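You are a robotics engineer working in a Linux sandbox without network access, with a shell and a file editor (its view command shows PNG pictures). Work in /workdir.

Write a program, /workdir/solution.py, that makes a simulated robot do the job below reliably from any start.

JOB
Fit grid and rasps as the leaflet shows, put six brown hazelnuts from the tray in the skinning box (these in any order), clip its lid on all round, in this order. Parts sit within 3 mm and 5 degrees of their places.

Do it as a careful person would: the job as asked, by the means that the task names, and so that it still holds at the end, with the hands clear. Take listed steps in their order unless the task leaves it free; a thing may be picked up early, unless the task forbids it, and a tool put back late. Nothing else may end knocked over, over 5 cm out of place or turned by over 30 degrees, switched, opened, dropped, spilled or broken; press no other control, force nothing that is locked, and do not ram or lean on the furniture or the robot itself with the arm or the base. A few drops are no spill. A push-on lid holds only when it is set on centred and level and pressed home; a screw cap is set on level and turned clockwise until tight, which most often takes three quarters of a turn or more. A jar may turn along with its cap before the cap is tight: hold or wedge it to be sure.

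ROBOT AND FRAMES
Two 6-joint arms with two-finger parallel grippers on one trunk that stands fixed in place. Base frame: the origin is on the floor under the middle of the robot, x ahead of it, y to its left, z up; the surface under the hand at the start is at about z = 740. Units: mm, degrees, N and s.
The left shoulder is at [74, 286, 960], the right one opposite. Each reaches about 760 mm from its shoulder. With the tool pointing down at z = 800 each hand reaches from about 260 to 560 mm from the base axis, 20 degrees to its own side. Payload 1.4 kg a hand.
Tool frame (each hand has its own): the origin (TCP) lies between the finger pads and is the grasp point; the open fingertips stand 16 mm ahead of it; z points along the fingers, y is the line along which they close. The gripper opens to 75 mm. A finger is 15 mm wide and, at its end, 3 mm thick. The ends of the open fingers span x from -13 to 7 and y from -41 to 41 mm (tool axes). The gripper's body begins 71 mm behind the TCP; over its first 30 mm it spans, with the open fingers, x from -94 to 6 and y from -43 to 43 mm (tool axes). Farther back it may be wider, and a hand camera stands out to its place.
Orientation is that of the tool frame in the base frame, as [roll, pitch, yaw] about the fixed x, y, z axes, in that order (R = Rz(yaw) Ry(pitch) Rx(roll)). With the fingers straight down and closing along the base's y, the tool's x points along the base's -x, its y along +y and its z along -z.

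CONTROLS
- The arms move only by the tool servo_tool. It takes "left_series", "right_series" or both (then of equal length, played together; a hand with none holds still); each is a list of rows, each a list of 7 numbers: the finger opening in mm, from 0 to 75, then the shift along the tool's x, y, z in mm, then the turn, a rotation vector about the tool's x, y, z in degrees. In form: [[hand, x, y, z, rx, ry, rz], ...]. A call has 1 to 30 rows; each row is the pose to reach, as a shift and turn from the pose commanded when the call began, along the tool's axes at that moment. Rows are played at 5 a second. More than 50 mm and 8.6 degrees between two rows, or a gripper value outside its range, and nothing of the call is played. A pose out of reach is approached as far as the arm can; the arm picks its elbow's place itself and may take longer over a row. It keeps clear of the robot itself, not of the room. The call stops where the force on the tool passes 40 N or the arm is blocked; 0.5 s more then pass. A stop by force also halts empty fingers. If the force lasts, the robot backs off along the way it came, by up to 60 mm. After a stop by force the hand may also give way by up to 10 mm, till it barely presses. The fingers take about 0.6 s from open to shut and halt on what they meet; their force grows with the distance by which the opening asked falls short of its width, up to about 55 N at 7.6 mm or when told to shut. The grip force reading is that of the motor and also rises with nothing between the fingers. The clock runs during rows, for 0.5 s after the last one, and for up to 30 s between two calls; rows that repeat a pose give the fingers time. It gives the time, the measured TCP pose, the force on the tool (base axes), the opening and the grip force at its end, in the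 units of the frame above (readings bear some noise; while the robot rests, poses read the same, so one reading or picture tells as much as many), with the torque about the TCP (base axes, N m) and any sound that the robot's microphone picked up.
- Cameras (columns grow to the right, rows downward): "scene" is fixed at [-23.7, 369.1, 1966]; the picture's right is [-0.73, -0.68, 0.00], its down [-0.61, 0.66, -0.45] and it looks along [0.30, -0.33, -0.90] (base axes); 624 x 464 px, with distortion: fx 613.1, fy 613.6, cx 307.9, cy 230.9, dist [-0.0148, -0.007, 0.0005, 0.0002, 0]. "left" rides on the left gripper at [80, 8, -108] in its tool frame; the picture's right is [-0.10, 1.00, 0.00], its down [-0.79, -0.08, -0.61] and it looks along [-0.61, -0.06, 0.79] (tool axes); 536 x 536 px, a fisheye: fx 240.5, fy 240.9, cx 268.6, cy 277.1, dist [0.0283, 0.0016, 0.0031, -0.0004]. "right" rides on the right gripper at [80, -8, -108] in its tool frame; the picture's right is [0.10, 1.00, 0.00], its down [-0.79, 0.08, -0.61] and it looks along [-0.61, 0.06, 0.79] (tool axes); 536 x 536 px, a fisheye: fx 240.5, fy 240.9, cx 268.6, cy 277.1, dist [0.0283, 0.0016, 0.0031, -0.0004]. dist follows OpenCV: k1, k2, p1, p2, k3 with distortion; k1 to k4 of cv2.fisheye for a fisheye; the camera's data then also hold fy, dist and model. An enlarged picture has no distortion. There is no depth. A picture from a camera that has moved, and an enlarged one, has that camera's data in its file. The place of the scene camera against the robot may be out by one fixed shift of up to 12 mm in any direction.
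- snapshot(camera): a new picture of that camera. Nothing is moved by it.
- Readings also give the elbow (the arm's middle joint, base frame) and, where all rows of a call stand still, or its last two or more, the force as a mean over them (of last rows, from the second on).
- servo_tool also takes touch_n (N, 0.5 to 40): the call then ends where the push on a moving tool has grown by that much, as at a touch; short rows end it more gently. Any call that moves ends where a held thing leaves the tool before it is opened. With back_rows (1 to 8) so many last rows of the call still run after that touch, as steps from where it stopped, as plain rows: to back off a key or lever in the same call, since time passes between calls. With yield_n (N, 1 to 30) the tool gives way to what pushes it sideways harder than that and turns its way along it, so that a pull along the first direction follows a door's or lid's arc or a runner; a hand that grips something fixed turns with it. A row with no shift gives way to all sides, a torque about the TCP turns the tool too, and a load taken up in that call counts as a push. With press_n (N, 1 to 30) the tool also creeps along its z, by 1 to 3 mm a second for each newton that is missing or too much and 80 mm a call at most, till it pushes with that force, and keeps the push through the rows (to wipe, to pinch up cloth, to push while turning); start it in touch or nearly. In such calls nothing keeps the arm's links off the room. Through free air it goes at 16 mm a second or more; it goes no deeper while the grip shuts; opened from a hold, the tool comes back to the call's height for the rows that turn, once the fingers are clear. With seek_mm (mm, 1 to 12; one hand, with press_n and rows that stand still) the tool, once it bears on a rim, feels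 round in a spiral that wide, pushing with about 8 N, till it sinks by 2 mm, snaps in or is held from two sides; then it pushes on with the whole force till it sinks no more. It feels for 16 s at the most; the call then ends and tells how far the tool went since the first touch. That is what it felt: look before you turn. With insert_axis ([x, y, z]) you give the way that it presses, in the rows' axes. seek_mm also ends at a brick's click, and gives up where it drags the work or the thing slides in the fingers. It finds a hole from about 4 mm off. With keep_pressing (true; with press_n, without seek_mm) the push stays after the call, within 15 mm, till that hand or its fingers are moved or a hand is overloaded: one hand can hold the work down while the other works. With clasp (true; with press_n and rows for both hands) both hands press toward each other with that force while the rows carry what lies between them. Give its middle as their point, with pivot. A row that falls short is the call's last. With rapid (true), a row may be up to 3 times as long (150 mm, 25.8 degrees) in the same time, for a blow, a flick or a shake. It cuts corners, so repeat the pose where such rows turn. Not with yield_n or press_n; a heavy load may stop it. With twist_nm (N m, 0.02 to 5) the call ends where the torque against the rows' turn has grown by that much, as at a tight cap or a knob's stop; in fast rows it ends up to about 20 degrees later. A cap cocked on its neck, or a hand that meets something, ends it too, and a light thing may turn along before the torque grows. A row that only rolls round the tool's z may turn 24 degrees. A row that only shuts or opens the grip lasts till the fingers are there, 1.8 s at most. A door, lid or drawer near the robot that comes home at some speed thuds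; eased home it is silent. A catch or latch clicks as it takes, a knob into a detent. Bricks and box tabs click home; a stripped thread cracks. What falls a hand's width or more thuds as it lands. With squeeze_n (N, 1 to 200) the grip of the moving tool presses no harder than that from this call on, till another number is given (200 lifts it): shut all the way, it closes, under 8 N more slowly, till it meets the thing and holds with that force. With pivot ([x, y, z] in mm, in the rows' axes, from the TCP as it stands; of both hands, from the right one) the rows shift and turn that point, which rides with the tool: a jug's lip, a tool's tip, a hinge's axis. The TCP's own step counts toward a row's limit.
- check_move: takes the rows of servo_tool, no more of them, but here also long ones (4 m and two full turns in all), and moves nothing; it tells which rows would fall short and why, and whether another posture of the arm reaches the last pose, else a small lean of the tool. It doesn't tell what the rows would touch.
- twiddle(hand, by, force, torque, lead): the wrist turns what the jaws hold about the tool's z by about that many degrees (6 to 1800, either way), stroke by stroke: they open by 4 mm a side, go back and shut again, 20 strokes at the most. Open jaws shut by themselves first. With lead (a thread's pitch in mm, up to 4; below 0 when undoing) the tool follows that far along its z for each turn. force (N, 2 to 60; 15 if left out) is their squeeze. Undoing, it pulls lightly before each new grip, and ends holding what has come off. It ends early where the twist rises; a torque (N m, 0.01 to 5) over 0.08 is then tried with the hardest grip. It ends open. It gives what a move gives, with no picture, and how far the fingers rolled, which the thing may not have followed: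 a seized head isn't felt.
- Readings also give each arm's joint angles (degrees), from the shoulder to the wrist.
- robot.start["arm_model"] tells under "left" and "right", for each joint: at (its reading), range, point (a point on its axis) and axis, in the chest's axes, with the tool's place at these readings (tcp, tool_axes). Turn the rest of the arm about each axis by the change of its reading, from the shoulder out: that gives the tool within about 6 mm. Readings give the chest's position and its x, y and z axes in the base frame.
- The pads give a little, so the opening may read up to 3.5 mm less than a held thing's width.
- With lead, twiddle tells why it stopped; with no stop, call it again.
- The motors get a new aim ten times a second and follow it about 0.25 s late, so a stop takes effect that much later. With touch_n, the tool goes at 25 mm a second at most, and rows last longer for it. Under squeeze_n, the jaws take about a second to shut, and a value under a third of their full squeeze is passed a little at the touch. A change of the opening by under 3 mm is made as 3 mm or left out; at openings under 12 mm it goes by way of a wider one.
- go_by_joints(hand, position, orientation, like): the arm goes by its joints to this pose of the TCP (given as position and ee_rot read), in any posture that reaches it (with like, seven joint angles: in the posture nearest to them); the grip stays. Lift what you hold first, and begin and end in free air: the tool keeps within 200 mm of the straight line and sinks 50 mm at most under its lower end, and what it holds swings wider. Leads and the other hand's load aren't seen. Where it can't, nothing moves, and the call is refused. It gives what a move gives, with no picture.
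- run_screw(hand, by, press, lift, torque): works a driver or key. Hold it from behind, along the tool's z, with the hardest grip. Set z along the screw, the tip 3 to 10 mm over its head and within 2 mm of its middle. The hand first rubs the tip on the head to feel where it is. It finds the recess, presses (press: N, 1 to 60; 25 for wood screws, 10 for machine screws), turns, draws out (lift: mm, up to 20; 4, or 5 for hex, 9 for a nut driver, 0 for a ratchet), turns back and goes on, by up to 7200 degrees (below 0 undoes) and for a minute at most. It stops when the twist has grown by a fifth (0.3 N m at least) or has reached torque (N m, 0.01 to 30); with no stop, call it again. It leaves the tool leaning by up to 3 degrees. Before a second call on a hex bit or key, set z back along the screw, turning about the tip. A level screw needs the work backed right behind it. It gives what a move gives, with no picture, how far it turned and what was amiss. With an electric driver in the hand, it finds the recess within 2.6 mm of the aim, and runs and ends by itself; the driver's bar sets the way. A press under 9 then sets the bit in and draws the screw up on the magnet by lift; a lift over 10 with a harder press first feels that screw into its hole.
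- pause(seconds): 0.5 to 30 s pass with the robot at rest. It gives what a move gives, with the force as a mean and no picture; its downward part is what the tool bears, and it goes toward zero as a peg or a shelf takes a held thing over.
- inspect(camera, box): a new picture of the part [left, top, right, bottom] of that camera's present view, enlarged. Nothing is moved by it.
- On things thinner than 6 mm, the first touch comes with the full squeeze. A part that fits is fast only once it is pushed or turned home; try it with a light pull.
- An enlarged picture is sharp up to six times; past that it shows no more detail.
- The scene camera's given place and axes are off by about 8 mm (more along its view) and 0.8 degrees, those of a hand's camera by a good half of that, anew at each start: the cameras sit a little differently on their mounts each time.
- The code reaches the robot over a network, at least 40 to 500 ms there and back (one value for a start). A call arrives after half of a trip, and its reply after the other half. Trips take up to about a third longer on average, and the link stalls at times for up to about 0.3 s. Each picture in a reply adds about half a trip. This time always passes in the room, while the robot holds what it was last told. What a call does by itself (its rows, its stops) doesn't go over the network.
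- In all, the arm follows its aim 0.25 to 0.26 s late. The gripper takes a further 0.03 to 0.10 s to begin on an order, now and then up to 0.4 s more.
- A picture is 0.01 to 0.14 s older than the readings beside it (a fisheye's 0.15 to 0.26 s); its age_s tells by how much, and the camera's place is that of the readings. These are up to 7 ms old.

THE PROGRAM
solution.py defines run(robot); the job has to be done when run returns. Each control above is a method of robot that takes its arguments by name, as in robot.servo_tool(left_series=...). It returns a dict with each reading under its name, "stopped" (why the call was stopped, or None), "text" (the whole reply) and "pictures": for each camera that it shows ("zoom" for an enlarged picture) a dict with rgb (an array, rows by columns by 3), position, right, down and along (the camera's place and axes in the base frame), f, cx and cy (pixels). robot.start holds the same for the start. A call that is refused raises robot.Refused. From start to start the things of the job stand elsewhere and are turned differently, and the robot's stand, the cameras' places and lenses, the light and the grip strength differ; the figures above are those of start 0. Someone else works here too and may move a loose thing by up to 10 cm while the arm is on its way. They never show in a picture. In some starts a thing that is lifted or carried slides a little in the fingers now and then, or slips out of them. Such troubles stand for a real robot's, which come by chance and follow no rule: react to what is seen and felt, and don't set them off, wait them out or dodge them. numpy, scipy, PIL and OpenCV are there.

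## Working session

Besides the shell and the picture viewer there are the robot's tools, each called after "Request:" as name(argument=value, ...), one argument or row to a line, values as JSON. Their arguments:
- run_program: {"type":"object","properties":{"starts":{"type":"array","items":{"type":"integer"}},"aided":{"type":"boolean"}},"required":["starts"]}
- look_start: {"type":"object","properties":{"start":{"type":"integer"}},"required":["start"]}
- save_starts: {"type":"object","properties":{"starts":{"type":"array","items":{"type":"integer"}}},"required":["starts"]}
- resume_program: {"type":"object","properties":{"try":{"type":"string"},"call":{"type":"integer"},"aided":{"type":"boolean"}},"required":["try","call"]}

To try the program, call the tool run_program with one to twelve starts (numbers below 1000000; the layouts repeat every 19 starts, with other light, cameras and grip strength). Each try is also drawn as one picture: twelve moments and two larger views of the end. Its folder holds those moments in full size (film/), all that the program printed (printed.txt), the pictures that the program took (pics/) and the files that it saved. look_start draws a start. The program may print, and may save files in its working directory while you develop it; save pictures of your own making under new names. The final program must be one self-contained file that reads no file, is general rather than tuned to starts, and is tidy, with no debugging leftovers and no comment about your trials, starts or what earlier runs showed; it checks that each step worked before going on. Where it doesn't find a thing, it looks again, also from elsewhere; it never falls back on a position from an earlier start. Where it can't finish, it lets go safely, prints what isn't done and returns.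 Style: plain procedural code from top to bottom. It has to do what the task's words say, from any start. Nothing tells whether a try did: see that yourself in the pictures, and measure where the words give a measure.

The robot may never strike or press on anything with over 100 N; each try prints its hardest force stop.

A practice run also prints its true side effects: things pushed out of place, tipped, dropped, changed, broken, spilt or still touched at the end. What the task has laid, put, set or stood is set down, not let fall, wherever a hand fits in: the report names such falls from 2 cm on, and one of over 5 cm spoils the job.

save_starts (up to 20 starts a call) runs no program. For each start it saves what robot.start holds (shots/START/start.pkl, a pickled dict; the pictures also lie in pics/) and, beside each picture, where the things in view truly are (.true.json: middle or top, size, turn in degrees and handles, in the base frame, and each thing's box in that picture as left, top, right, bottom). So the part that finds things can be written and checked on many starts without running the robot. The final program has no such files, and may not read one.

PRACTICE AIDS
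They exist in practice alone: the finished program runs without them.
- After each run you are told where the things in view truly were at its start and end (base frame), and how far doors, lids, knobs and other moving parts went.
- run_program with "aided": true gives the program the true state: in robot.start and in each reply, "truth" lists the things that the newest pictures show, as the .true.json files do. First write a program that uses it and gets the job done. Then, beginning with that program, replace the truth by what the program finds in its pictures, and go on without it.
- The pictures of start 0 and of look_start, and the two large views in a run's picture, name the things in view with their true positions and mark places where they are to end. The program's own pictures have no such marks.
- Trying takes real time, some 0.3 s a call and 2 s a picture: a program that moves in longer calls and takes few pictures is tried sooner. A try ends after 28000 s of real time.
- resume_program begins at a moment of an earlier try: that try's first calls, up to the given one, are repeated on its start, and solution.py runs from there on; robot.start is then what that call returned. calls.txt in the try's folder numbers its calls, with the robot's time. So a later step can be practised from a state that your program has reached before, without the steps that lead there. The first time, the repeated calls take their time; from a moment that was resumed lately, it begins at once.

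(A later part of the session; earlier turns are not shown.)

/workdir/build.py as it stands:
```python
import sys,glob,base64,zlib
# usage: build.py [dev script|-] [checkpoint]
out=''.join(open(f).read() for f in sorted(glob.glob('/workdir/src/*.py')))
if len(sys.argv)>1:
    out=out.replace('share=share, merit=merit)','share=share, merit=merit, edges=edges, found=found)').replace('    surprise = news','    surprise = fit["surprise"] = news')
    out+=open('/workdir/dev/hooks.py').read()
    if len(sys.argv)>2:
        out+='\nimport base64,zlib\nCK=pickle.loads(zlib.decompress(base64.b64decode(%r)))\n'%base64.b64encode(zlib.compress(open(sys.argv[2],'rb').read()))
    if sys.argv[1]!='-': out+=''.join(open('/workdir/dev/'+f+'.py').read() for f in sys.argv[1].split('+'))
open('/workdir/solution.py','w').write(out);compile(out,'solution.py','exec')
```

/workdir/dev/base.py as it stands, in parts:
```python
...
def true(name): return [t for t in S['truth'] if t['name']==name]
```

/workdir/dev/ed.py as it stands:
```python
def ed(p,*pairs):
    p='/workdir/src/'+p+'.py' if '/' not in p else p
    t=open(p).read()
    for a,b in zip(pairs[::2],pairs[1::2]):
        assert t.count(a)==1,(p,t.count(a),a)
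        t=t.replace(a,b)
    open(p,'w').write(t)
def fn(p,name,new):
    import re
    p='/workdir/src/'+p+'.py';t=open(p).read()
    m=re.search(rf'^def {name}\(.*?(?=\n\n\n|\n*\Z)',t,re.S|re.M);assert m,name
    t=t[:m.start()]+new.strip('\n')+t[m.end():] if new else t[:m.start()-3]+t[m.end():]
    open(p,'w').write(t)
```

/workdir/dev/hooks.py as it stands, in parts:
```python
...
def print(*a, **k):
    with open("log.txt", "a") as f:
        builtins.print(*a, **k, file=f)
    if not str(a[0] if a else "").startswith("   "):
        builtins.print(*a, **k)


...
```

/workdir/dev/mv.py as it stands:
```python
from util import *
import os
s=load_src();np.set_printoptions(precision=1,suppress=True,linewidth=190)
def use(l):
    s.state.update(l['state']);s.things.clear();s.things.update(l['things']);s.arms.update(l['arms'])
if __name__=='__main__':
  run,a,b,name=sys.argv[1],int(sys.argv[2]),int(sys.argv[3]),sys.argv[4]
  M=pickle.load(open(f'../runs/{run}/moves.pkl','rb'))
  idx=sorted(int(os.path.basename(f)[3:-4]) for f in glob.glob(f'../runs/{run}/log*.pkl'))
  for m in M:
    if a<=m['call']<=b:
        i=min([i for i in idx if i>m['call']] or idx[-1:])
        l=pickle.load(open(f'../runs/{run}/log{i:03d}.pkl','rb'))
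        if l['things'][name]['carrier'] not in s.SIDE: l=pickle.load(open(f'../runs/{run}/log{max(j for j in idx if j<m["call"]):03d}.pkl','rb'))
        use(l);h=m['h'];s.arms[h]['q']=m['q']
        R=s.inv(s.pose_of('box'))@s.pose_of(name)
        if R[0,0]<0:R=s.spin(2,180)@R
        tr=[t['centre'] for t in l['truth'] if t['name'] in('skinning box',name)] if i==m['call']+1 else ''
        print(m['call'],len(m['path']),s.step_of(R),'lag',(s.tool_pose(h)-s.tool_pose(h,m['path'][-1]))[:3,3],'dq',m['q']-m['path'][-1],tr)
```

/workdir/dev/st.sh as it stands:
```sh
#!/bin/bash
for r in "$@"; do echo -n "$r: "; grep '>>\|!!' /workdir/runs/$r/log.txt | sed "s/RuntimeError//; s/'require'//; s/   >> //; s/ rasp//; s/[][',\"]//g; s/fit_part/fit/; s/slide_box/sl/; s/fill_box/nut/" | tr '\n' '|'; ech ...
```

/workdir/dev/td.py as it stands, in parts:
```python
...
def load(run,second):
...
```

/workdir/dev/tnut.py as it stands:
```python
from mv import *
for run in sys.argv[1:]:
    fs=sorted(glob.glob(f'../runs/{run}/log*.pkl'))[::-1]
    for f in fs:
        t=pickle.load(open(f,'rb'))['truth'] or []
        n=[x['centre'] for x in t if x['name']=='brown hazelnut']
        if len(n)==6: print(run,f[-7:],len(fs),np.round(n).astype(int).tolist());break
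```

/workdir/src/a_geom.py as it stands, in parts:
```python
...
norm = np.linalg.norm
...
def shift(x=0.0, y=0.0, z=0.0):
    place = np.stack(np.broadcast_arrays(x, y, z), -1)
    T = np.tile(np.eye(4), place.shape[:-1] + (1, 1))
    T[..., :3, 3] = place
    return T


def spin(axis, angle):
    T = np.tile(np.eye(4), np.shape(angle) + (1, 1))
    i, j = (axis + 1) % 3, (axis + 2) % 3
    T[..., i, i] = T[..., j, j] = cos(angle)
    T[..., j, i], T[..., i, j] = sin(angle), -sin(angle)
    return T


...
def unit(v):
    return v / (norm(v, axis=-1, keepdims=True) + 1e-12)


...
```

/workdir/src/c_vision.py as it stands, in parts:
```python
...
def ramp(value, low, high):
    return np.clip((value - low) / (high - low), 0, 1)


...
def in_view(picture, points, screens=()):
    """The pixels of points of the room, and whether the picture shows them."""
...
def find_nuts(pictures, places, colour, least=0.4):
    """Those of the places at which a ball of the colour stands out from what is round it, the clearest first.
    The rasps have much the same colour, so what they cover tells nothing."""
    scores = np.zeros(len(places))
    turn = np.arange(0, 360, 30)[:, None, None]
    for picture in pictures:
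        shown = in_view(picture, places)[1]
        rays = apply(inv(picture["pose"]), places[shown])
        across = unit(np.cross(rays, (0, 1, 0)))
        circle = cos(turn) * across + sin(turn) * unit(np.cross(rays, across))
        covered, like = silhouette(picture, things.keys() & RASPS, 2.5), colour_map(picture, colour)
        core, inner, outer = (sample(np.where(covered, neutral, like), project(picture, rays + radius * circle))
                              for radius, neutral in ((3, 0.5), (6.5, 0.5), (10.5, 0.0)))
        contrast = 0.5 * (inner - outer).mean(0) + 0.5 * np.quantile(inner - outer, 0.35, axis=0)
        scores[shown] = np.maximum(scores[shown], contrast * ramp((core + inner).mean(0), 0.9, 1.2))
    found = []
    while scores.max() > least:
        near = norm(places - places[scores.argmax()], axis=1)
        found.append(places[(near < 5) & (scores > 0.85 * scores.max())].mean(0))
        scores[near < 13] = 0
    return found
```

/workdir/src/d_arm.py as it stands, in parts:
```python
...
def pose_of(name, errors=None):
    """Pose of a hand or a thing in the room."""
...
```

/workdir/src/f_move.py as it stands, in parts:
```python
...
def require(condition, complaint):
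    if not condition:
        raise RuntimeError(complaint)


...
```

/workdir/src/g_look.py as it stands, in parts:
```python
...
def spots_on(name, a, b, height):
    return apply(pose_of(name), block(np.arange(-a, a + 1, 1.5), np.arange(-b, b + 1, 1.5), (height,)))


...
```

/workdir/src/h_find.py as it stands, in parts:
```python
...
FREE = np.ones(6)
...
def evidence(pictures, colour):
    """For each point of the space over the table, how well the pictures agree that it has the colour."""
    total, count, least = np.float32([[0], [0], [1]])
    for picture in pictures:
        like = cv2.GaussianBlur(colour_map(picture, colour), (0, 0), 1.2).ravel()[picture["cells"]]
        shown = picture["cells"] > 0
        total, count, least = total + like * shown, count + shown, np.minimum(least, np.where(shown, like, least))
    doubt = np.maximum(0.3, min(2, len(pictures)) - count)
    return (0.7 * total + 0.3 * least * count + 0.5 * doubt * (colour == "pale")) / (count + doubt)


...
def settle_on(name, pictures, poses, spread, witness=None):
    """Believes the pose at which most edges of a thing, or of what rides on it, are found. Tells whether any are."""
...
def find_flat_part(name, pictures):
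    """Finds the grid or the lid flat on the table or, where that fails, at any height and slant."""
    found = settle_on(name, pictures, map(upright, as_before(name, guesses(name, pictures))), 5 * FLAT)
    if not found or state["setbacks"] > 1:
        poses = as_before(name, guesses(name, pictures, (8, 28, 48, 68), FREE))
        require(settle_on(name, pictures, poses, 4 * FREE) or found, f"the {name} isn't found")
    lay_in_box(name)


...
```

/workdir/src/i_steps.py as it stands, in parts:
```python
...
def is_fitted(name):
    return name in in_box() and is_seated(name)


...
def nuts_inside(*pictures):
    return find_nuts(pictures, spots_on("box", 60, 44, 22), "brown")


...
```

Request:
run_program(
  starts=[5,6,8,10,11,18,20],
  aided=true,
)

```text
start 5: the program ran to its end; ended at 665 s after 280 calls; force stops 0; side effects: none; picture: runs/038_start5/film.png
truly, at the start (base frame, mm): skinning box middle [609.0, -21.0, 775.0], turned -94.0 degrees; grid middle [442.0, 63.0, 764.0], turned -143.0 degrees; rasp plate middle [649.0, -188.0, 768.0], turned 93.0 degrees; rasp plate middle [650.0, -285.0, 776.0], turned -86.0 degrees; brown hazelnut middle [433.0, -265.0, 749.0], turned -141.0 degrees; skinning box inside top [609.0, -21.0, 755.0], turned -94.0 degrees; brown hazelnut middle [454.0, -232.0, 749.0], turned 32.0 degrees; brown hazelnut middle [474.0, -200.0, 749.0], turned -5.0 degrees; brown hazelnut middle [515.0, -258.0, 749.0], turned 111.0 degrees; brown hazelnut middle [511.0, -201.0, 749.0], turned -114.0 degrees; brown hazelnut middle [493.0, -230.0, 749.0], turned -138.0 degrees; skinning box lid middle [525.0, 284.0, 757.0], turned -156.0 degrees; burnt hazelnut middle [432.0, -206.0, 749.0], turned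 -21.0 degrees; burnt hazelnut middle [475.0, -267.0, 749.0], turned -86.0 degrees; tray middle [475.0, -234.0, 748.0], turned 5.0 degrees; skinning box front clip middle [495.0, 351.0, 746.0], turned to 0.0 degrees (shut 0.0, open 90.0)
truly, at the end (base frame, mm): skinning box middle [556.0, -37.0, 775.0], turned -108.0 degrees; grid middle [404.0, 25.0, 762.0], turned -87.0 degrees; rasp plate middle [649.0, -188.0, 768.0], turned 93.0 degrees; rasp plate middle [650.0, -285.0, 776.0], turned -86.0 degrees; brown hazelnut middle [433.0, -265.0, 749.0], turned -141.0 degrees; skinning box inside top [556.0, -37.0, 755.0], turned -108.0 degrees; brown hazelnut middle [454.0, -232.0, 749.0], turned 32.0 degrees; brown hazelnut middle [474.0, -200.0, 749.0], turned -5.0 degrees; brown hazelnut middle [515.0, -258.0, 749.0], turned 111.0 degrees; brown hazelnut middle [511.0, -201.0, 749.0], turned -114.0 degrees; brown hazelnut middle [493.0, -230.0, 749.0], turned -138.0 degrees; skinning box lid middle [525.0, 284.0, 757.0], turned -156.0 degrees; skinning box front clip middle [495.0, 351.0, 746.0], turned to 0.0 degrees (shut 0.0, open 90.0); skinning box right clip middle [431.0, 242.0, 746.0], turned to 0.0 degrees (shut 0.0, open 90.0); burnt hazelnut middle [475.0, -267.0, 749.0], turned -86.0 degrees; burnt hazelnut middle [432.0, -206.0, 749.0], turned -21.0 degrees
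truly, parts that move: skinning box front clip turns from 0 (shut) to 90 (open) degrees: 0 at the start, 0 to 0 on the way, 0 at the end; skinning box right clip turns from 0 (shut) to 90 (open) degrees: 0 at the start, 0 to 0 on the way, 0 at the end; skinning box back clip turns from 0 (shut) to 90 (open) degrees: 0 at the start, 0 to 0 on the way, 0 at the end; skinning box left clip turns from 0 (shut) to 90 (open) degrees: 0 at the start, 0 to 0 on the way, 0 at the end
Setback: the grid has slipped out
Setback: the grid isn't where it was
Setback: the grid isn't where it was
Setback: the grid isn't where it was
Setback: the grid isn't where it was
Setback: the grid isn't where it was
Setback: the grid isn't where it was
Not done: fit the grid
Not done: fit the first rasp
Not done: fit the second rasp
Not done: put the nuts in
Not done: press the lid on
Not done: close the clips
Not done: slide the box back

start 6: the program ran to its end; ended at 1034 s after 537 calls; force stops 0; side effects: none; picture: runs/038_start6/film.png
truly, at the start (base frame, mm): skinning box middle [438.0, -22.0, 775.0], turned -95.0 degrees; grid middle [285.0, -59.0, 764.0], turned -176.0 degrees; rasp plate middle [464.0, -190.0, 768.0], turned 111.0 degrees; rasp plate middle [475.0, -320.0, 768.0], turned 88.0 degrees; brown hazelnut middle [334.0, -238.0, 749.0], turned -100.0 degrees; skinning box inside top [438.0, -22.0, 755.0], turned -95.0 degrees; brown hazelnut middle [304.0, -215.0, 749.0], turned -63.0 degrees; brown hazelnut middle [273.0, -273.0, 749.0], turned 16.0 degrees; brown hazelnut middle [303.0, -255.0, 749.0], turned 127.0 degrees; brown hazelnut middle [273.0, -191.0, 749.0], turned 124.0 degrees; brown hazelnut middle [330.0, -275.0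, 749.0], turned 151.0 degrees; skinning box lid middle [420.0, 217.0, 757.0], turned -125.0 degrees; burnt hazelnut middle [268.0, -233.0, 749.0], turned 179.0 degrees; tray middle [300.0, -236.0, 748.0], turned -90.0 degrees; skinning box right clip middle [360.0, 132.0, 746.0], turned to 0.0 degrees (shut 0.0, open 90.0); burnt hazelnut middle [332.0, -196.0, 749.0], turned -116.0 degrees
truly, at the end (base frame, mm): skinning box middle [432.0, -19.0, 775.0], turned -95.0 degrees; grid middle [431.0, -20.0, 768.0], turned -95.0 degrees; rasp plate middle [438.0, 41.0, 772.0], turned 85.0 degrees; rasp plate middle [426.0, -79.0, 772.0], turned -95.0 degrees; skinning box inside top [432.0, -19.0, 755.0], turned -95.0 degrees; brown hazelnut middle [471.0, -62.0, 762.0], turned 72.0 degrees; brown hazelnut middle [479.0, 12.0, 762.0], turned -51.0 degrees; brown hazelnut middle [393.0, 6.0, 762.0], turned 75.0 degrees; brown hazelnut middle [480.0, 32.0, 762.0], turned 102.0 degrees; skinning box lid middle [432.0, -19.0, 822.0], turned -95.0 degrees; burnt hazelnut middle [268.0, -233.0, 749.0], turned 179.0 degrees; tray middle [300.0, -236.0, 748.0], turned -90.0 degrees; burnt hazelnut middle [332.0, -196.0, 749.0], turned -116.0 degrees; plate rack middle [524.0, -257.0, 759.0], turned -106.0 degrees; skinning box right clip middle [424.0, -111.0, 800.0], turned to 90.0 degrees (shut 0.0, open 90.0)
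truly, parts that move: skinning box right clip turns from 0 (shut) to 90 (open) degrees: 0 at the start, 0 to 90 on the way, 90 at the end; skinning box front clip turns from 0 (shut) to 90 (open) degrees: 0 at the start, 0 to 90 on the way, 90 at the end; skinning box back clip turns from 0 (shut) to 90 (open) degrees: 0 at the start, 0 to 90 on the way, 90 at the end; skinning box left clip turns from 0 (shut) to 90 (open) degrees: 0 at the start, 0 to 90 on the way, 90 at the end
Setback: the first rasp was missed
Setback: the second rasp has slipped out
Setback: the second rasp was missed
Setback: the lid has slipped out

start 8: the program ran to its end; ended at 499 s after 221 calls; force stops 0; side effects: skin grid on the floor; picture: runs/038_start8/film.png
truly, at the start (base frame, mm): skinning box middle [463.0, -83.0, 775.0], turned 74.0 degrees; grid middle [288.0, -99.0, 764.0], turned -105.0 degrees; rasp plate middle [465.0, -223.0, 768.0], turned -81.0 degrees; rasp plate middle [474.0, -330.0, 776.0], turned -88.0 degrees; brown hazelnut middle [270.0, -264.0, 749.0], turned 125.0 degrees; skinning box inside top [463.0, -83.0, 755.0], turned 74.0 degrees; brown hazelnut middle [333.0, -309.0, 749.0], turned -99.0 degrees; brown hazelnut middle [329.0, -346.0, 749.0], turned 152.0 degrees; brown hazelnut middle [302.0, -287.0, 749.0], turned -62.0 degrees; brown hazelnut middle [272.0, -346.0, 749.0], turned 17.0 degrees; brown hazelnut middle [302.0, -327.0, 749.0], turned 129.0 degrees; skinning box lid middle [328.0, 214.0, 757.0], turned -120.0 degrees; burnt hazelnut middle [266.0, -305.0, 749.0], turned -180.0 degrees; tray middle [299.0, -308.0, 748.0], turned -88.0 degrees; burnt hazelnut middle [330.0, -267.0, 749.0], turned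 -115.0 degrees; skinning box right clip middle [277.0, 124.0, 746.0], turned to 0.0 degrees (shut 0.0, open 90.0)
truly, at the end (base frame, mm): skinning box middle [460.0, -25.0, 775.0], turned 74.0 degrees; rasp plate middle [465.0, -223.0, 768.0], turned -81.0 degrees; rasp plate middle [474.0, -330.0, 776.0], turned -88.0 degrees; brown hazelnut middle [270.0, -264.0, 749.0], turned 125.0 degrees; skinning box inside top [460.0, -25.0, 755.0], turned 74.0 degrees; brown hazelnut middle [333.0, -309.0, 749.0], turned -99.0 degrees; brown hazelnut middle [329.0, -346.0, 749.0], turned 152.0 degrees; brown hazelnut middle [302.0, -287.0, 749.0], turned -62.0 degrees; brown hazelnut middle [272.0, -346.0, 749.0], turned 17.0 degrees; brown hazelnut middle [302.0, -327.0, 749.0], turned 129.0 degrees; skinning box lid middle [328.0, 214.0, 757.0], turned -120.0 degrees; burnt hazelnut middle [266.0, -305.0, 749.0], turned -180.0 degrees; tray middle [299.0, -308.0, 748.0], turned -88.0 degrees; skinning box left clip middle [380.0, 304.0, 746.0], turned to 0.0 degrees (shut 0.0, open 90.0); skinning box front clip middle [265.0, 250.0, 746.0], turned to 0.0 degrees (shut 0.0, open 90.0); burnt hazelnut middle [330.0, -267.0, 749.0], turned -115.0 degrees
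truly, parts that move: skinning box right clip turns from 0 (shut) to 90 (open) degrees: 0 at the start, 0 to 0 on the way, 0 at the end; skinning box back clip turns from 0 (shut) to 90 (open) degrees: 0 at the start, 0 to 0 on the way, 0 at the end; skinning box front clip turns from 0 (shut) to 90 (open) degrees: 0 at the start, 0 to 0 on the way, 0 at the end; skinning box left clip turns from 0 (shut) to 90 (open) degrees: 0 at the start, 0 to 0 on the way, 0 at the end
Setback: the left camera doesn't find the things from close by
Setback: the grid has slipped out
Setback: the grid isn't found
Setback: the grid isn't found
Setback: the grid isn't found
Setback: the grid isn't found
Setback: the grid isn't found
Setback: the grid isn't found
Not done: fit the grid
Not done: fit the first rasp
Not done: fit the second rasp
Not done: put the nuts in
Not done: press the lid on
Not done: close the clips

start 10: the program ran to its end; ended at 1050 s after 478 calls; force stops 0; side effects: none; picture: runs/038_start10/film.png
truly, at the start (base frame, mm): skinning box middle [537.0, 106.0, 775.0], turned -90.0 degrees; grid middle [353.0, 195.0, 764.0], turned 100.0 degrees; rasp plate middle [504.0, -52.0, 776.0], turned 45.0 degrees; rasp plate middle [403.0, 90.0, 768.0], turned 86.0 degrees; brown hazelnut middle [357.0, -65.0, 749.0], turned -68.0 degrees; skinning box inside top [537.0, 106.0, 755.0], turned -90.0 degrees; brown hazelnut middle [377.0, -127.0, 749.0], turned 146.0 degrees; brown hazelnut middle [321.0, -120.0, 749.0], turned 11.0 degrees; brown hazelnut middle [353.0, -104.0, 749.0], turned 122.0 degrees; brown hazelnut middle [328.0, -38.0, 749.0], turned 119.0 degrees; brown hazelnut middle [385.0, -90.0, 749.0], turned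 -105.0 degrees; skinning box lid middle [390.0, 377.0, 757.0], turned 158.0 degrees; burnt hazelnut middle [319.0, -79.0, 749.0], turned 174.0 degrees; tray middle [351.0, -85.0, 748.0], turned -95.0 degrees; burnt hazelnut middle [387.0, -48.0, 749.0], turned -121.0 degrees; skinning box back clip middle [362.0, 308.0, 746.0], turned to 0.0 degrees (shut 0.0, open 90.0)
truly, at the end (base frame, mm): skinning box middle [512.0, 113.0, 775.0], turned -89.0 degrees; grid middle [512.0, 112.0, 768.0], turned 90.0 degrees; rasp plate middle [513.0, 52.0, 772.0], turned -89.0 degrees; rasp plate middle [511.0, 173.0, 772.0], turned 91.0 degrees; brown hazelnut middle [540.0, 174.0, 763.0], turned 89.0 degrees; skinning box inside top [512.0, 113.0, 755.0], turned -89.0 degrees; brown hazelnut middle [553.0, 74.0, 762.0], turned 142.0 degrees; brown hazelnut middle [556.0, 144.0, 763.0], turned -63.0 degrees; brown hazelnut middle [553.0, 57.0, 762.0], turned 58.0 degrees; brown hazelnut middle [505.0, 56.0, 762.0], turned -154.0 degrees; brown hazelnut middle [554.0, 164.0, 762.0], turned 138.0 degrees; skinning box lid middle [512.0, 113.0, 822.0], turned -89.0 degrees; skinning box left clip middle [511.0, 205.0, 800.0], turned to 90.0 degrees (shut 0.0, open 90.0); skinning box front clip middle [450.0, 112.0, 800.0], turned to 90.0 degrees (shut 0.0, open 90.0); burnt hazelnut middle [319.0, -79.0, 749.0], turned 174.0 degrees; tray middle [351.0, -85.0, 748.0], turned -95.0 degrees
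truly, parts that move: skinning box back clip turns from 0 (shut) to 90 (open) degrees: 0 at the start, 0 to 90 on the way, 90 at the end; skinning box left clip turns from 0 (shut) to 90 (open) degrees: 0 at the start, 0 to 90 on the way, 90 at the end; skinning box right clip turns from 0 (shut) to 90 (open) degrees: 0 at the start, 0 to 90 on the way, 90 at the end; skinning box front clip turns from 0 (shut) to 90 (open) degrees: 0 at the start, 0 to 90 on the way, 90 at the end
Setback: the nut has slipped out
Setback: the lid has slipped out

start 11: the program ran to its end; ended at 1191 s after 587 calls; force stops 0; side effects: none; picture: runs/038_start11/film.png
truly, at the start (base frame, mm): skinning box middle [531.0, 155.0, 775.0], turned -69.0 degrees; grid middle [373.0, 156.0, 764.0], turned -92.0 degrees; rasp plate middle [592.0, -6.0, 756.0], turned -94.0 degrees; rasp plate middle [576.0, -136.0, 776.0], turned -94.0 degrees; brown hazelnut middle [419.0, -107.0, 749.0], turned 118.0 degrees; skinning box inside top [531.0, 155.0, 755.0], turned -69.0 degrees; brown hazelnut middle [387.0, -121.0, 749.0], turned 7.0 degrees; brown hazelnut middle [399.0, -39.0, 749.0], turned 115.0 degrees; brown hazelnut middle [426.0, -67.0, 749.0], turned -72.0 degrees; brown hazelnut middle [453.0, -95.0, 749.0], turned -109.0 degrees; brown hazelnut middle [443.0, -131.0, 749.0], turned 142.0 degrees; skinning box lid middle [551.0, 380.0, 757.0], turned -81.0 degrees; burnt hazelnut middle [388.0, -79.0, 749.0], turned 170.0 degrees; tray middle [419.0, -88.0, 748.0], turned -98.0 degrees; burnt hazelnut middle [457.0, -53.0, 749.0], turned -125.0 degrees; plate rack middle [578.0, -108.0, 759.0], turned -94.0 degrees
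truly, at the end (base frame, mm): skinning box middle [528.0, 138.0, 775.0], turned -67.0 degrees; grid middle [528.0, 138.0, 768.0], turned -68.0 degrees; rasp plate middle [505.0, 192.0, 772.0], turned 113.0 degrees; rasp plate middle [551.0, 83.0, 772.0], turned -67.0 degrees; brown hazelnut middle [552.0, 120.0, 762.0], turned -65.0 degrees; brown hazelnut middle [528.0, 113.0, 763.0], turned 7.0 degrees; brown hazelnut middle [574.0, 95.0, 762.0], turned -143.0 degrees; brown hazelnut middle [537.0, 125.0, 762.0], turned -77.0 degrees; brown hazelnut middle [572.0, 122.0, 762.0], turned -54.0 degrees; brown hazelnut middle [564.0, 107.0, 762.0], turned -22.0 degrees; skinning box lid middle [528.0, 138.0, 822.0], turned -66.0 degrees; skinning box left clip middle [491.0, 222.0, 800.0], turned to 90.0 degrees (shut 0.0, open 90.0); skinning box front clip middle [471.0, 113.0, 800.0], turned to 90.0 degrees (shut 0.0, open 90.0)
truly, parts that move: skinning box front clip turns from 0 (shut) to 90 (open) degrees: 0 at the start, 0 to 90 on the way, 90 at the end; skinning box right clip turns from 0 (shut) to 90 (open) degrees: 0 at the start, 0 to 90 on the way, 90 at the end; skinning box left clip turns from 0 (shut) to 90 (open) degrees: 0 at the start, 0 to 90 on the way, 90 at the end; skinning box back clip turns from 0 (shut) to 90 (open) degrees: 0 at the start, 0 to 90 on the way, 90 at the end
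Setback: the grid has slipped out
Setback: the grid isn't where it was
Setback: the grid isn't where it was
Setback: the first rasp has slipped out

start 18: the program ran to its end; ended at 1120 s after 588 calls; force stops 0; side effects: none; picture: runs/038_start18/film.png
truly, at the start (base frame, mm): skinning box middle [554.0, -36.0, 775.0], turned -90.0 degrees; grid middle [407.0, -19.0, 764.0], turned -111.0 degrees; rasp plate middle [571.0, -193.0, 776.0], turned -90.0 degrees; rasp plate middle [630.0, -314.0, 752.0], turned -27.0 degrees; brown hazelnut middle [370.0, -191.0, 749.0], turned 122.0 degrees; skinning box inside top [554.0, -36.0, 755.0], turned -90.0 degrees; brown hazelnut middle [398.0, -255.0, 749.0], turned 125.0 degrees; brown hazelnut middle [368.0, -273.0, 749.0], turned 14.0 degrees; brown hazelnut middle [430.0, -239.0, 749.0], turned -102.0 degrees; brown hazelnut middle [424.0, -276.0, 749.0], turned 149.0 degrees; brown hazelnut middle [400.0, -215.0, 749.0], turned -65.0 degrees; skinning box lid middle [466.0, 176.0, 757.0], turned -157.0 degrees; burnt hazelnut middle [364.0, -232.0, 749.0], turned 177.0 degrees; tray middle [396.0, -236.0, 748.0], turned -91.0 degrees; burnt hazelnut middle [429.0, -197.0, 749.0], turned -118.0 degrees; skinning box front clip middle [437.0, 244.0, 746.0], turned to 0.0 degrees (shut 0.0, open 90.0)
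truly, at the end (base frame, mm): skinning box middle [548.0, -28.0, 775.0], turned -89.0 degrees; grid middle [547.0, -28.0, 768.0], turned -89.0 degrees; rasp plate middle [548.0, -88.0, 772.0], turned -89.0 degrees; rasp plate middle [547.0, 31.0, 772.0], turned 91.0 degrees; brown hazelnut middle [574.0, 3.0, 762.0], turned 109.0 degrees; skinning box inside top [548.0, -28.0, 755.0], turned -89.0 degrees; brown hazelnut middle [552.0, -44.0, 762.0], turned -6.0 degrees; brown hazelnut middle [588.0, -5.0, 763.0], turned 172.0 degrees; brown hazelnut middle [559.0, 32.0, 762.0], turned 135.0 degrees; brown hazelnut middle [541.0, 30.0, 763.0], turned -72.0 degrees; brown hazelnut middle [590.0, -52.0, 762.0], turned 138.0 degrees; skinning box lid middle [548.0, -28.0, 822.0], turned 91.0 degrees; burnt hazelnut middle [364.0, -232.0, 749.0], turned 177.0 degrees; tray middle [396.0, -236.0, 748.0], turned -91.0 degrees; burnt hazelnut middle [429.0, -197.0, 749.0], turned -118.0 degrees; plate rack middle [571.0, -225.0, 759.0], turned -90.0 degrees
truly, parts that move: skinning box front clip turns from 0 (shut) to 90 (open) degrees: 0 at the start, 0 to 90 on the way, 90 at the end; skinning box right clip turns from 0 (shut) to 90 (open) degrees: 0 at the start, 0 to 90 on the way, 90 at the end; skinning box back clip turns from 0 (shut) to 90 (open) degrees: 0 at the start, 0 to 90 on the way, 90 at the end; skinning box left clip turns from 0 (shut) to 90 (open) degrees: 0 at the start, 0 to 90 on the way, 90 at the end
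Setback: the grid doesn't go in
Setback: the first rasp has slipped out
Setback: the lid has slipped out

start 20: the program ran to its end; ended at 922 s after 466 calls; force stops 0; side effects: none; picture: runs/038_start20/film.png
truly, at the start (base frame, mm): skinning box middle [485.0, 71.0, 775.0], turned -88.0 degrees; grid middle [297.0, 96.0, 764.0], turned -172.0 degrees; rasp plate middle [482.0, -102.0, 776.0], turned -90.0 degrees; rasp plate middle [482.0, -162.0, 776.0], turned -90.0 degrees; brown hazelnut middle [306.0, -121.0, 749.0], turned -59.0 degrees; skinning box inside top [485.0, 71.0, 755.0], turned -88.0 degrees; brown hazelnut middle [280.0, -182.0, 749.0], turned 20.0 degrees; brown hazelnut middle [309.0, -161.0, 749.0], turned 132.0 degrees; brown hazelnut middle [337.0, -179.0, 749.0], turned 155.0 degrees; brown hazelnut middle [339.0, -141.0, 749.0], turned -96.0 degrees; brown hazelnut middle [274.0, -99.0, 749.0], turned 128.0 degrees; skinning box lid middle [389.0, 319.0, 757.0], turned 118.0 degrees; tray middle [304.0, -142.0, 748.0], turned -85.0 degrees; burnt hazelnut middle [272.0, -141.0, 749.0], turned -177.0 degrees; burnt hazelnut middle [333.0, -100.0, 749.0], turned -112.0 degrees; plate rack middle [482.0, -134.0, 759.0], turned -90.0 degrees
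truly, at the end (base frame, mm): skinning box middle [467.0, 93.0, 775.0], turned -89.0 degrees; grid middle [467.0, 93.0, 768.0], turned -88.0 degrees; rasp plate middle [467.0, 153.0, 772.0], turned 91.0 degrees; rasp plate middle [468.0, 33.0, 772.0], turned -89.0 degrees; brown hazelnut middle [406.0, -1.0, 747.0], turned -103.0 degrees; skinning box inside top [467.0, 93.0, 755.0], turned -89.0 degrees; brown hazelnut middle [465.0, 65.0, 762.0], turned -140.0 degrees; brown hazelnut middle [429.0, 138.0, 762.0], turned 57.0 degrees; brown hazelnut middle [436.0, 78.0, 762.0], turned -10.0 degrees; brown hazelnut middle [458.0, 48.0, 762.0], turned -150.0 degrees; skinning box lid middle [467.0, 93.0, 822.0], turned -89.0 degrees; skinning box left clip middle [466.0, 185.0, 800.0], turned to 90.0 degrees (shut 0.0, open 90.0); burnt hazelnut middle [272.0, -141.0, 749.0], turned -177.0 degrees; tray middle [304.0, -142.0, 748.0], turned -85.0 degrees; burnt hazelnut middle [333.0, -100.0, 749.0], turned -112.0 degrees; skinning box front clip middle [405.0, 92.0, 800.0], turned to 90.0 degrees (shut 0.0, open 90.0)
truly, parts that move: skinning box left clip turns from 0 (shut) to 90 (open) degrees: 0 at the start, 0 to 90 on the way, 90 at the end; skinning box back clip turns from 0 (shut) to 90 (open) degrees: 0 at the start, 0 to 90 on the way, 90 at the end; skinning box front clip turns from 0 (shut) to 90 (open) degrees: 0 at the start, 0 to 90 on the way, 90 at the end; skinning box right clip turns from 0 (shut) to 90 (open) degrees: 0 at the start, 0 to 90 on the way, 90 at the end
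Setback: the grid has slipped out
Setback: the nut has slipped out
```

```bash
cd /workdir/dev; ./st.sh 038_start20 | cut -c1-700; ./st.sh 038_start6 | cut -c1-620;  grep -h DROP ../runs/038_start{5,8}/log.txt; grep "found" ../runs/038_start5/log.txt | tr ';' '\n' | grep "grid \[" | tr '\n' ';' | tr -s ' '; python3 - <<'EOF'
import pickle,glob
for run,name in (('038_start6','plate rack'),('038_start5','grid')):
    last=None;print()
    for f in sorted(glob.glob(f'/workdir/runs/{run}/log*.pkl')):
        for t in pickle.load(open(f,'rb'))['truth'] or []:
            if t['name']==name and (last is None or max(abs(a-b) for a,b in zip(last,t['centre']))>2):last=t['centre'];print(f[-7:-4],last,t.get('yaw'),t.get('tilt'),end=';')
EOF
```

```text
038_start20: 6 survey|20 calibrate|41 survey|66 fit grid|66 sl|DROP grid 76 412.  71. 862.|   !! 78 (the grid has slipped out) fit lower_into_box watch |83 survey|105 fit grid|105 sl|141 fit first|141 sl|179 fit second|179 sl|233 nut|DROP nut 245 361. -10. 840.|   !! 249 (the nut has slipped out) nut set_nut_in |254 survey|272 nut|290 nut|307 nut|324 nut|342 nut|359 nut|382 fit_lid|382 sl|409 clip_lid|442 put_box_back|442 sl|
038_start6: 6 survey|20 calibrate|42 survey|64 fit grid|64 sl|102 fit first|102 sl|   !! 110 (the first was missed) fit fetch take close_on |115 survey|140 fit first|140 sl|175 fit second|175 sl|DROP second 185  437. -210.  824.|   !! 187 (the second has slipped out) fit lower_into_box watch |191 survey|217 fit second|217 sl|   !! 243 (the second was missed) fit fetch take close_on |248 survey|269 fit second|269 sl|277 hand_over right second|319 nut|335 nut|351 nut|368 nut|385 nut|402 nut|419 nut|425 fit_lid|425 sl|DROP lid 434 386.   2. 914.|   !! 436 (the lid has slipped out) fit_lid lower_into_box watch |441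 s
   >> DROP grid 73 [565.  11. 872.]
   >> DROP grid 104 [394. -71. 843.]
 grid [ 458. 62. 740. -0. 0. -143.]; grid [ 456. 61. 740. -0. 0. -143.]; grid [417. 26. 740. 0. 0. 93.]; grid [410. 24. 754. -39. -35. 88.]; grid [409. 24. 757. -35. -39. 87.]; grid [409. 23. 757. -37. -39. 86.]; grid [410. 24. 756. -38. -38. 86.]; grid [408. 24. 758. -38. -41. 86.];
016 [485.0, -245.0, 759.0] -90.0 0;258 [524.0, -257.0, 759.0] -106.0 0;
001 [442.0, 63.0, 764.0] -143.0 0;072 [441.0, 61.0, 780.0] -143.0 1;084 [404.0, 25.0, 762.0] -87.0 141;
```

```bash
cd /workdir/dev; cat > /tmp/t.py <<'EOF'
import sys; sys.path.insert(0,'/workdir/dev')
from mv import *
P=[]
for f in sorted(glob.glob('../runs/038_start20/log3[678]*.pkl')):
    l=pickle.load(open(f,'rb'));use(l);p=l['pic'];p['float']=p['rgb'].astype(np.float32)
    d=s.norm((p['pose']-s.pose_of('box'))[:2,3]);n=int(f[-7:-4]);print(n,round(d),l['state']['delivered'],end=';')
    if 366<n<=379:P.append(p)
found=s.nuts_inside(*P[:4]);print(np.round(found));print([t['centre'] for t in l['truth'] if t['name']=='brown hazelnut'])
ims=[]
for p in P[:4]:
    im=p['rgb'].copy();print(len(s.nuts_inside(p)))
    for u in s.in_view(p,np.array(found))[0]:cv2.circle(im,tuple(u.astype(int)),16,(255,255,0),1)
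    ims.append(cv2.resize(im[60:-60,60:-60],(330,330),interpolation=cv2.INTER_AREA))
cv2.imwrite('../v/a.jpg',np.hstack(ims)[:,:,::-1])
EOF
python3 /tmp/t.py
```

```text
361 219 5;366 75 5;368 189 5;370 12 5;374 121 5;376 158 5;378 143 5;382 12 5;384 325 5;386 328 5;[[328. 103. 762.]
 [294.  80. 762.]
 [349.  64. 762.]
 [317.  54. 762.]
 [352.  96. 762.]
 [357. 108. 762.]]
[[417.0, 42.0, 747.0], [331.0, 102.0, 762.0], [319.0, 53.0, 762.0], [349.0, 64.0, 762.0], [295.0, 80.0, 762.0], [354.0, 96.0, 762.0]]
0
5
5
6
```

View /workdir/v/a.jpg

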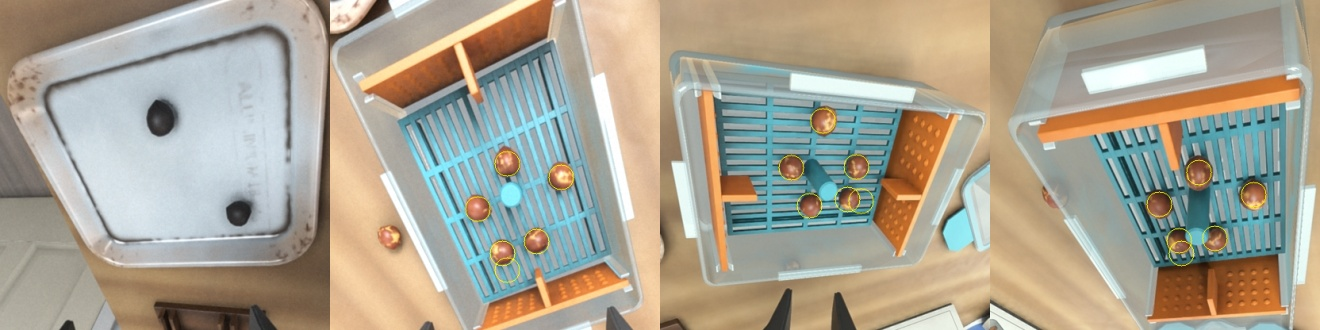

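```bash
cd /workdir/dev; cat > tcount.py <<'EOF'
from mv import *
import collections
C=collections.Counter()
for run in sorted(glob.glob('../runs/03[1348]_*')):
    P=[]
    for f in sorted(glob.glob(run+'/log[2-5]*.pkl')):
        l=pickle.load(open(f,'rb'));use(l);p=l['pic']
        if p.get('model')=='fisheye' or l['state']['filled'] or not all(s.is_fitted(n) for n in s.RASPS):continue
        mid=np.array(p['rgb'].shape[:2])/2
        off={n:s.norm(s.in_view(p,s.pose_of(n)[None,:3,3]+(0,0,20))[0][0]-mid) for n in ('box','tray')}
        k=min(off,key=off.get);d=l['state']['delivered']
        if k=='tray' and 'nut' not in s.things:
            T=s.pose_of('tray');true=[sum(t['name']==n and t['centre'][2]<755 and s.norm(np.array(t['centre'])[:2]-T[:2,3])<105 for t in l['truth']) for n in ('brown hazelnut','burnt hazelnut')]
            got=[len(s.find_nuts([p],s.spots_on('tray',75,60,9),c)) for c in ('brown','dark')];C['tray',got[0]-true[0],got[1]-true[1]]+=1;P=[]
        if k=='box':
            C['box',len(s.nuts_inside(p))-d]+=1;P.append(p)
            if len(P)==4:print(run[8:],d,len(s.nuts_inside(*P)),end='; ')
print(sorted(C.items()))
EOF
timeout 280 python3 tcount.py; cat > /tmp/e.py <<'EOF'
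import sys; sys.path.insert(0,'/workdir/dev')
from ed import *
ed('c_vision','''    scores = np.zeros(len(places))
''','''    scores = np.zeros((len(pictures), len(places)))
''','''    for picture in pictures:
        shown = in_view(picture, places)[1]''','''    for picture, score in zip(pictures, scores):
        shown = in_view(picture, places)[1]''','''        scores[shown] = np.maximum(scores[shown], contrast * ramp((core + inner).mean(0), 0.9, 1.2))
    found = []
    while scores.max() > least:
        near = norm(places - places[scores.argmax()], axis=1)
        found.append(places[(near < 5) & (scores > 0.85 * scores.max())].mean(0))
        scores[near < 13] = 0
''','''        score[shown] = contrast * ramp((core + inner).mean(0), 0.9, 1.2)
    found, sight = [], np.array([unit(places - picture["pose"][:3, 3]) for picture in pictures])
    while scores.max() > least:
        offsets = places - places[scores.max(0).argmax()]
        found.append(places[(norm(offsets, axis=1) < 5) & (scores.max(0) > 0.85 * scores.max())].mean(0))
        scores[norm(np.cross(offsets, sight), axis=2) < 13] = 0
''')
ed('h_find','''        require(settle_on(name, pictures, poses, 4 * FREE) or found''','''        poses += [T @ shift(z=20) @ spin(X, 180) for T in poses]
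        require(settle_on(name, pictures, poses, 4 * FREE) or found''','at any height and slant.','at any slant and either way up.')
EOF
python3 /tmp/e.py; echo; timeout 280 python3 tcount.py
```

```text
033_start16 5 6; 033_start2 5 6; 034_start7 5 6; 034_start9 5 7; 038_start10 5 6; 038_start20 5 7; [(('box', -4), 2), (('box', -3), 2), (('box', -2), 10), (('box', -1), 24), (('box', 0), 99), (('box', 1), 34), (('tray', np.int64(0), np.int64(0)), 179)]

033_start16 5 6; 033_start2 5 6; 034_start7 5 6; 034_start9 5 6; 038_start10 5 6; 038_start20 5 5; [(('box', -4), 3), (('box', -3), 2), (('box', -2), 9), (('box', -1), 25), (('box', 0), 99), (('box', 1), 33), (('tray', np.int64(0), np.int64(0)), 179)]
```

```bash
cd /workdir; ls runs/038_start5/ck_0* | tr '\n' ' '; python3 build.py u runs/038_start20/ck_359.pkl
```

```text
runs/038_start5/ck_020.pkl runs/038_start5/ck_064.pkl runs/038_start5/ck_075.pkl 
```

Request:
resume_program(
  try="038_start20",
  call=359,
  aided=true,
)

```text
start 20: the program ran to its end; ended at 1780 s after 458 calls; force stops 0; side effects: skin nut5 was dropped, not set down; brown hazelnut was let fall 8 cm into its place; picture: runs/039_start20/film.png
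truly, at the start (base frame, mm): skinning box middle [485.0, 71.0, 775.0], turned -88.0 degrees; grid middle [297.0, 96.0, 764.0], turned -172.0 degrees; rasp plate middle [482.0, -102.0, 776.0], turned -90.0 degrees; rasp plate middle [482.0, -162.0, 776.0], turned -90.0 degrees; brown hazelnut middle [306.0, -121.0, 749.0], turned -59.0 degrees; skinning box inside top [485.0, 71.0, 755.0], turned -88.0 degrees; brown hazelnut middle [280.0, -182.0, 749.0], turned 20.0 degrees; brown hazelnut middle [309.0, -161.0, 749.0], turned 132.0 degrees; brown hazelnut middle [337.0, -179.0, 749.0], turned 155.0 degrees; brown hazelnut middle [339.0, -141.0, 749.0], turned -96.0 degrees; brown hazelnut middle [274.0, -99.0, 749.0], turned 128.0 degrees; skinning box lid middle [389.0, 319.0, 757.0], turned 118.0 degrees; tray middle [304.0, -142.0, 748.0], turned -85.0 degrees; burnt hazelnut middle [272.0, -141.0, 749.0], turned -177.0 degrees; burnt hazelnut middle [333.0, -100.0, 749.0], turned -112.0 degrees; plate rack middle [482.0, -134.0, 759.0], turned -90.0 degrees
truly, at the end (base frame, mm): skinning box middle [326.0, 69.0, 775.0], turned 75.0 degrees; grid middle [326.0, 69.0, 768.0], turned 77.0 degrees; rasp plate middle [310.0, 11.0, 772.0], turned -105.0 degrees; rasp plate middle [342.0, 127.0, 772.0], turned 75.0 degrees; brown hazelnut middle [417.0, 42.0, 747.0], turned 63.0 degrees; skinning box inside top [326.0, 69.0, 755.0], turned 75.0 degrees; brown hazelnut middle [331.0, 102.0, 762.0], turned -3.0 degrees; brown hazelnut middle [319.0, 53.0, 762.0], turned -116.0 degrees; brown hazelnut middle [349.0, 64.0, 762.0], turned 131.0 degrees; brown hazelnut middle [295.0, 80.0, 762.0], turned 117.0 degrees; brown hazelnut middle [354.0, 96.0,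 762.0], turned 45.0 degrees; skinning box lid middle [389.0, 319.0, 757.0], turned 118.0 degrees; skinning box right clip middle [340.0, 410.0, 746.0], turned to 0.0 degrees (shut 0.0, open 90.0); skinning box back clip middle [325.0, 284.0, 746.0], turned to 0.0 degrees (shut 0.0, open 90.0); skinning box front clip middle [454.0, 354.0, 746.0], turned to 0.0 degrees (shut 0.0, open 90.0); skinning box left clip middle [439.0, 228.0, 746.0], turned to 0.0 degrees (shut 0.0, open 90.0)
truly, parts that move: skinning box left clip turns from 0 (shut) to 90 (open) degrees: 0 at the start, 0 to 0 on the way, 0 at the end; skinning box back clip turns from 0 (shut) to 90 (open) degrees: 0 at the start, 0 to 0 on the way, 0 at the end; skinning box front clip turns from 0 (shut) to 90 (open) degrees: 0 at the start, 0 to 0 on the way, 0 at the end; skinning box right clip turns from 0 (shut) to 90 (open) degrees: 0 at the start, 0 to 0 on the way, 0 at the end
Setback: the nut isn't where it was
Setback: the nut isn't where it was
Setback: the nut isn't where it was
Setback: the nut isn't where it was
Setback: the nut isn't where it was
Setback: the nut isn't where it was
Setback: the nut isn't where it was
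Not done: put the nuts in
Not done: press the lid on
Not done: close the clips
Not done: slide the box back
```

```bash
cd /workdir; dev/st.sh 039_start20 | cut -c1-400; cd dev; python3 tnut.py 039_start20; cd ..; python3 build.py u runs/038_start5/ck_075.pkl
```

```text
039_start20: 367 survey|385 nut|404 stray_nuts|   !! 426 (the nut isnt where it was) nut take_nut take close_on look_at |429 survey|447 nut|466 stray_nuts|   !! 488 (the nut isnt where it was) nut take_nut take close_on look_at |491 survey|509 nut|534 stray_nuts|   !! 555 (the nut isnt where it was) nut take_nut take close_on look_at |558 survey|576 nut|599 stray_nuts|   !! 621 (the nut isnt where
039_start20 811.pkl 154 [[417, 42, 747], [331, 102, 762], [319, 53, 762], [349, 64, 762], [295, 80, 762], [354, 96, 762]]
```

Request:
resume_program(
  try="038_start5",
  call=75,
  aided=true,
)

```text
start 5: the program ran to its end; ended at 721 s after 237 calls; force stops 0; side effects: none; picture: runs/040_start5/film.png
truly, at the start (base frame, mm): skinning box middle [609.0, -21.0, 775.0], turned -94.0 degrees; grid middle [442.0, 63.0, 764.0], turned -143.0 degrees; rasp plate middle [649.0, -188.0, 768.0], turned 93.0 degrees; rasp plate middle [650.0, -285.0, 776.0], turned -86.0 degrees; brown hazelnut middle [433.0, -265.0, 749.0], turned -141.0 degrees; skinning box inside top [609.0, -21.0, 755.0], turned -94.0 degrees; brown hazelnut middle [454.0, -232.0, 749.0], turned 32.0 degrees; brown hazelnut middle [474.0, -200.0, 749.0], turned -5.0 degrees; brown hazelnut middle [515.0, -258.0, 749.0], turned 111.0 degrees; brown hazelnut middle [511.0, -201.0, 749.0], turned -114.0 degrees; brown hazelnut middle [493.0, -230.0, 749.0], turned -138.0 degrees; skinning box lid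 middle [525.0, 284.0, 757.0], turned -156.0 degrees; burnt hazelnut middle [432.0, -206.0, 749.0], turned -21.0 degrees; burnt hazelnut middle [475.0, -267.0, 749.0], turned -86.0 degrees; tray middle [475.0, -234.0, 748.0], turned 5.0 degrees; skinning box front clip middle [495.0, 351.0, 746.0], turned to 0.0 degrees (shut 0.0, open 90.0)
truly, at the end (base frame, mm): skinning box middle [557.0, -38.0, 775.0], turned -108.0 degrees; grid middle [404.0, 25.0, 762.0], turned -87.0 degrees; rasp plate middle [649.0, -188.0, 768.0], turned 93.0 degrees; rasp plate middle [650.0, -285.0, 776.0], turned -86.0 degrees; brown hazelnut middle [433.0, -265.0, 749.0], turned -141.0 degrees; skinning box inside top [557.0, -38.0, 755.0], turned -108.0 degrees; brown hazelnut middle [454.0, -232.0, 749.0], turned 32.0 degrees; brown hazelnut middle [474.0, -200.0, 749.0], turned -5.0 degrees; brown hazelnut middle [515.0, -258.0, 749.0], turned 111.0 degrees; brown hazelnut middle [511.0, -201.0, 749.0], turned -114.0 degrees; brown hazelnut middle [493.0, -230.0, 749.0], turned -138.0 degrees; skinning box lid middle [525.0, 284.0, 757.0], turned -156.0 degrees; skinning box front clip middle [495.0, 351.0, 746.0], turned to 0.0 degrees (shut 0.0, open 90.0); skinning box right clip middle [431.0, 242.0, 746.0], turned to 0.0 degrees (shut 0.0, open 90.0); burnt hazelnut middle [475.0, -267.0, 749.0], turned -86.0 degrees; burnt hazelnut middle [432.0, -206.0, 749.0], turned -21.0 degrees
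truly, parts that move: skinning box front clip turns from 0 (shut) to 90 (open) degrees: 0 at the start, 0 to 0 on the way, 0 at the end; skinning box right clip turns from 0 (shut) to 90 (open) degrees: 0 at the start, 0 to 0 on the way, 0 at the end; skinning box back clip turns from 0 (shut) to 90 (open) degrees: 0 at the start, 0 to 0 on the way, 0 at the end; skinning box left clip turns from 0 (shut) to 90 (open) degrees: 0 at the start, 0 to 0 on the way, 0 at the end
Setback: the grid isn't where it was
Setback: the grid isn't where it was
Setback: the grid isn't where it was
Setback: the grid isn't where it was
Setback: the grid isn't where it was
Setback: the grid isn't where it was
Setback: the grid isn't where it was
Not done: fit the grid
Not done: fit the first rasp
Not done: fit the second rasp
Not done: put the nuts in
Not done: press the lid on
Not done: close the clips
Not done: slide the box back
```

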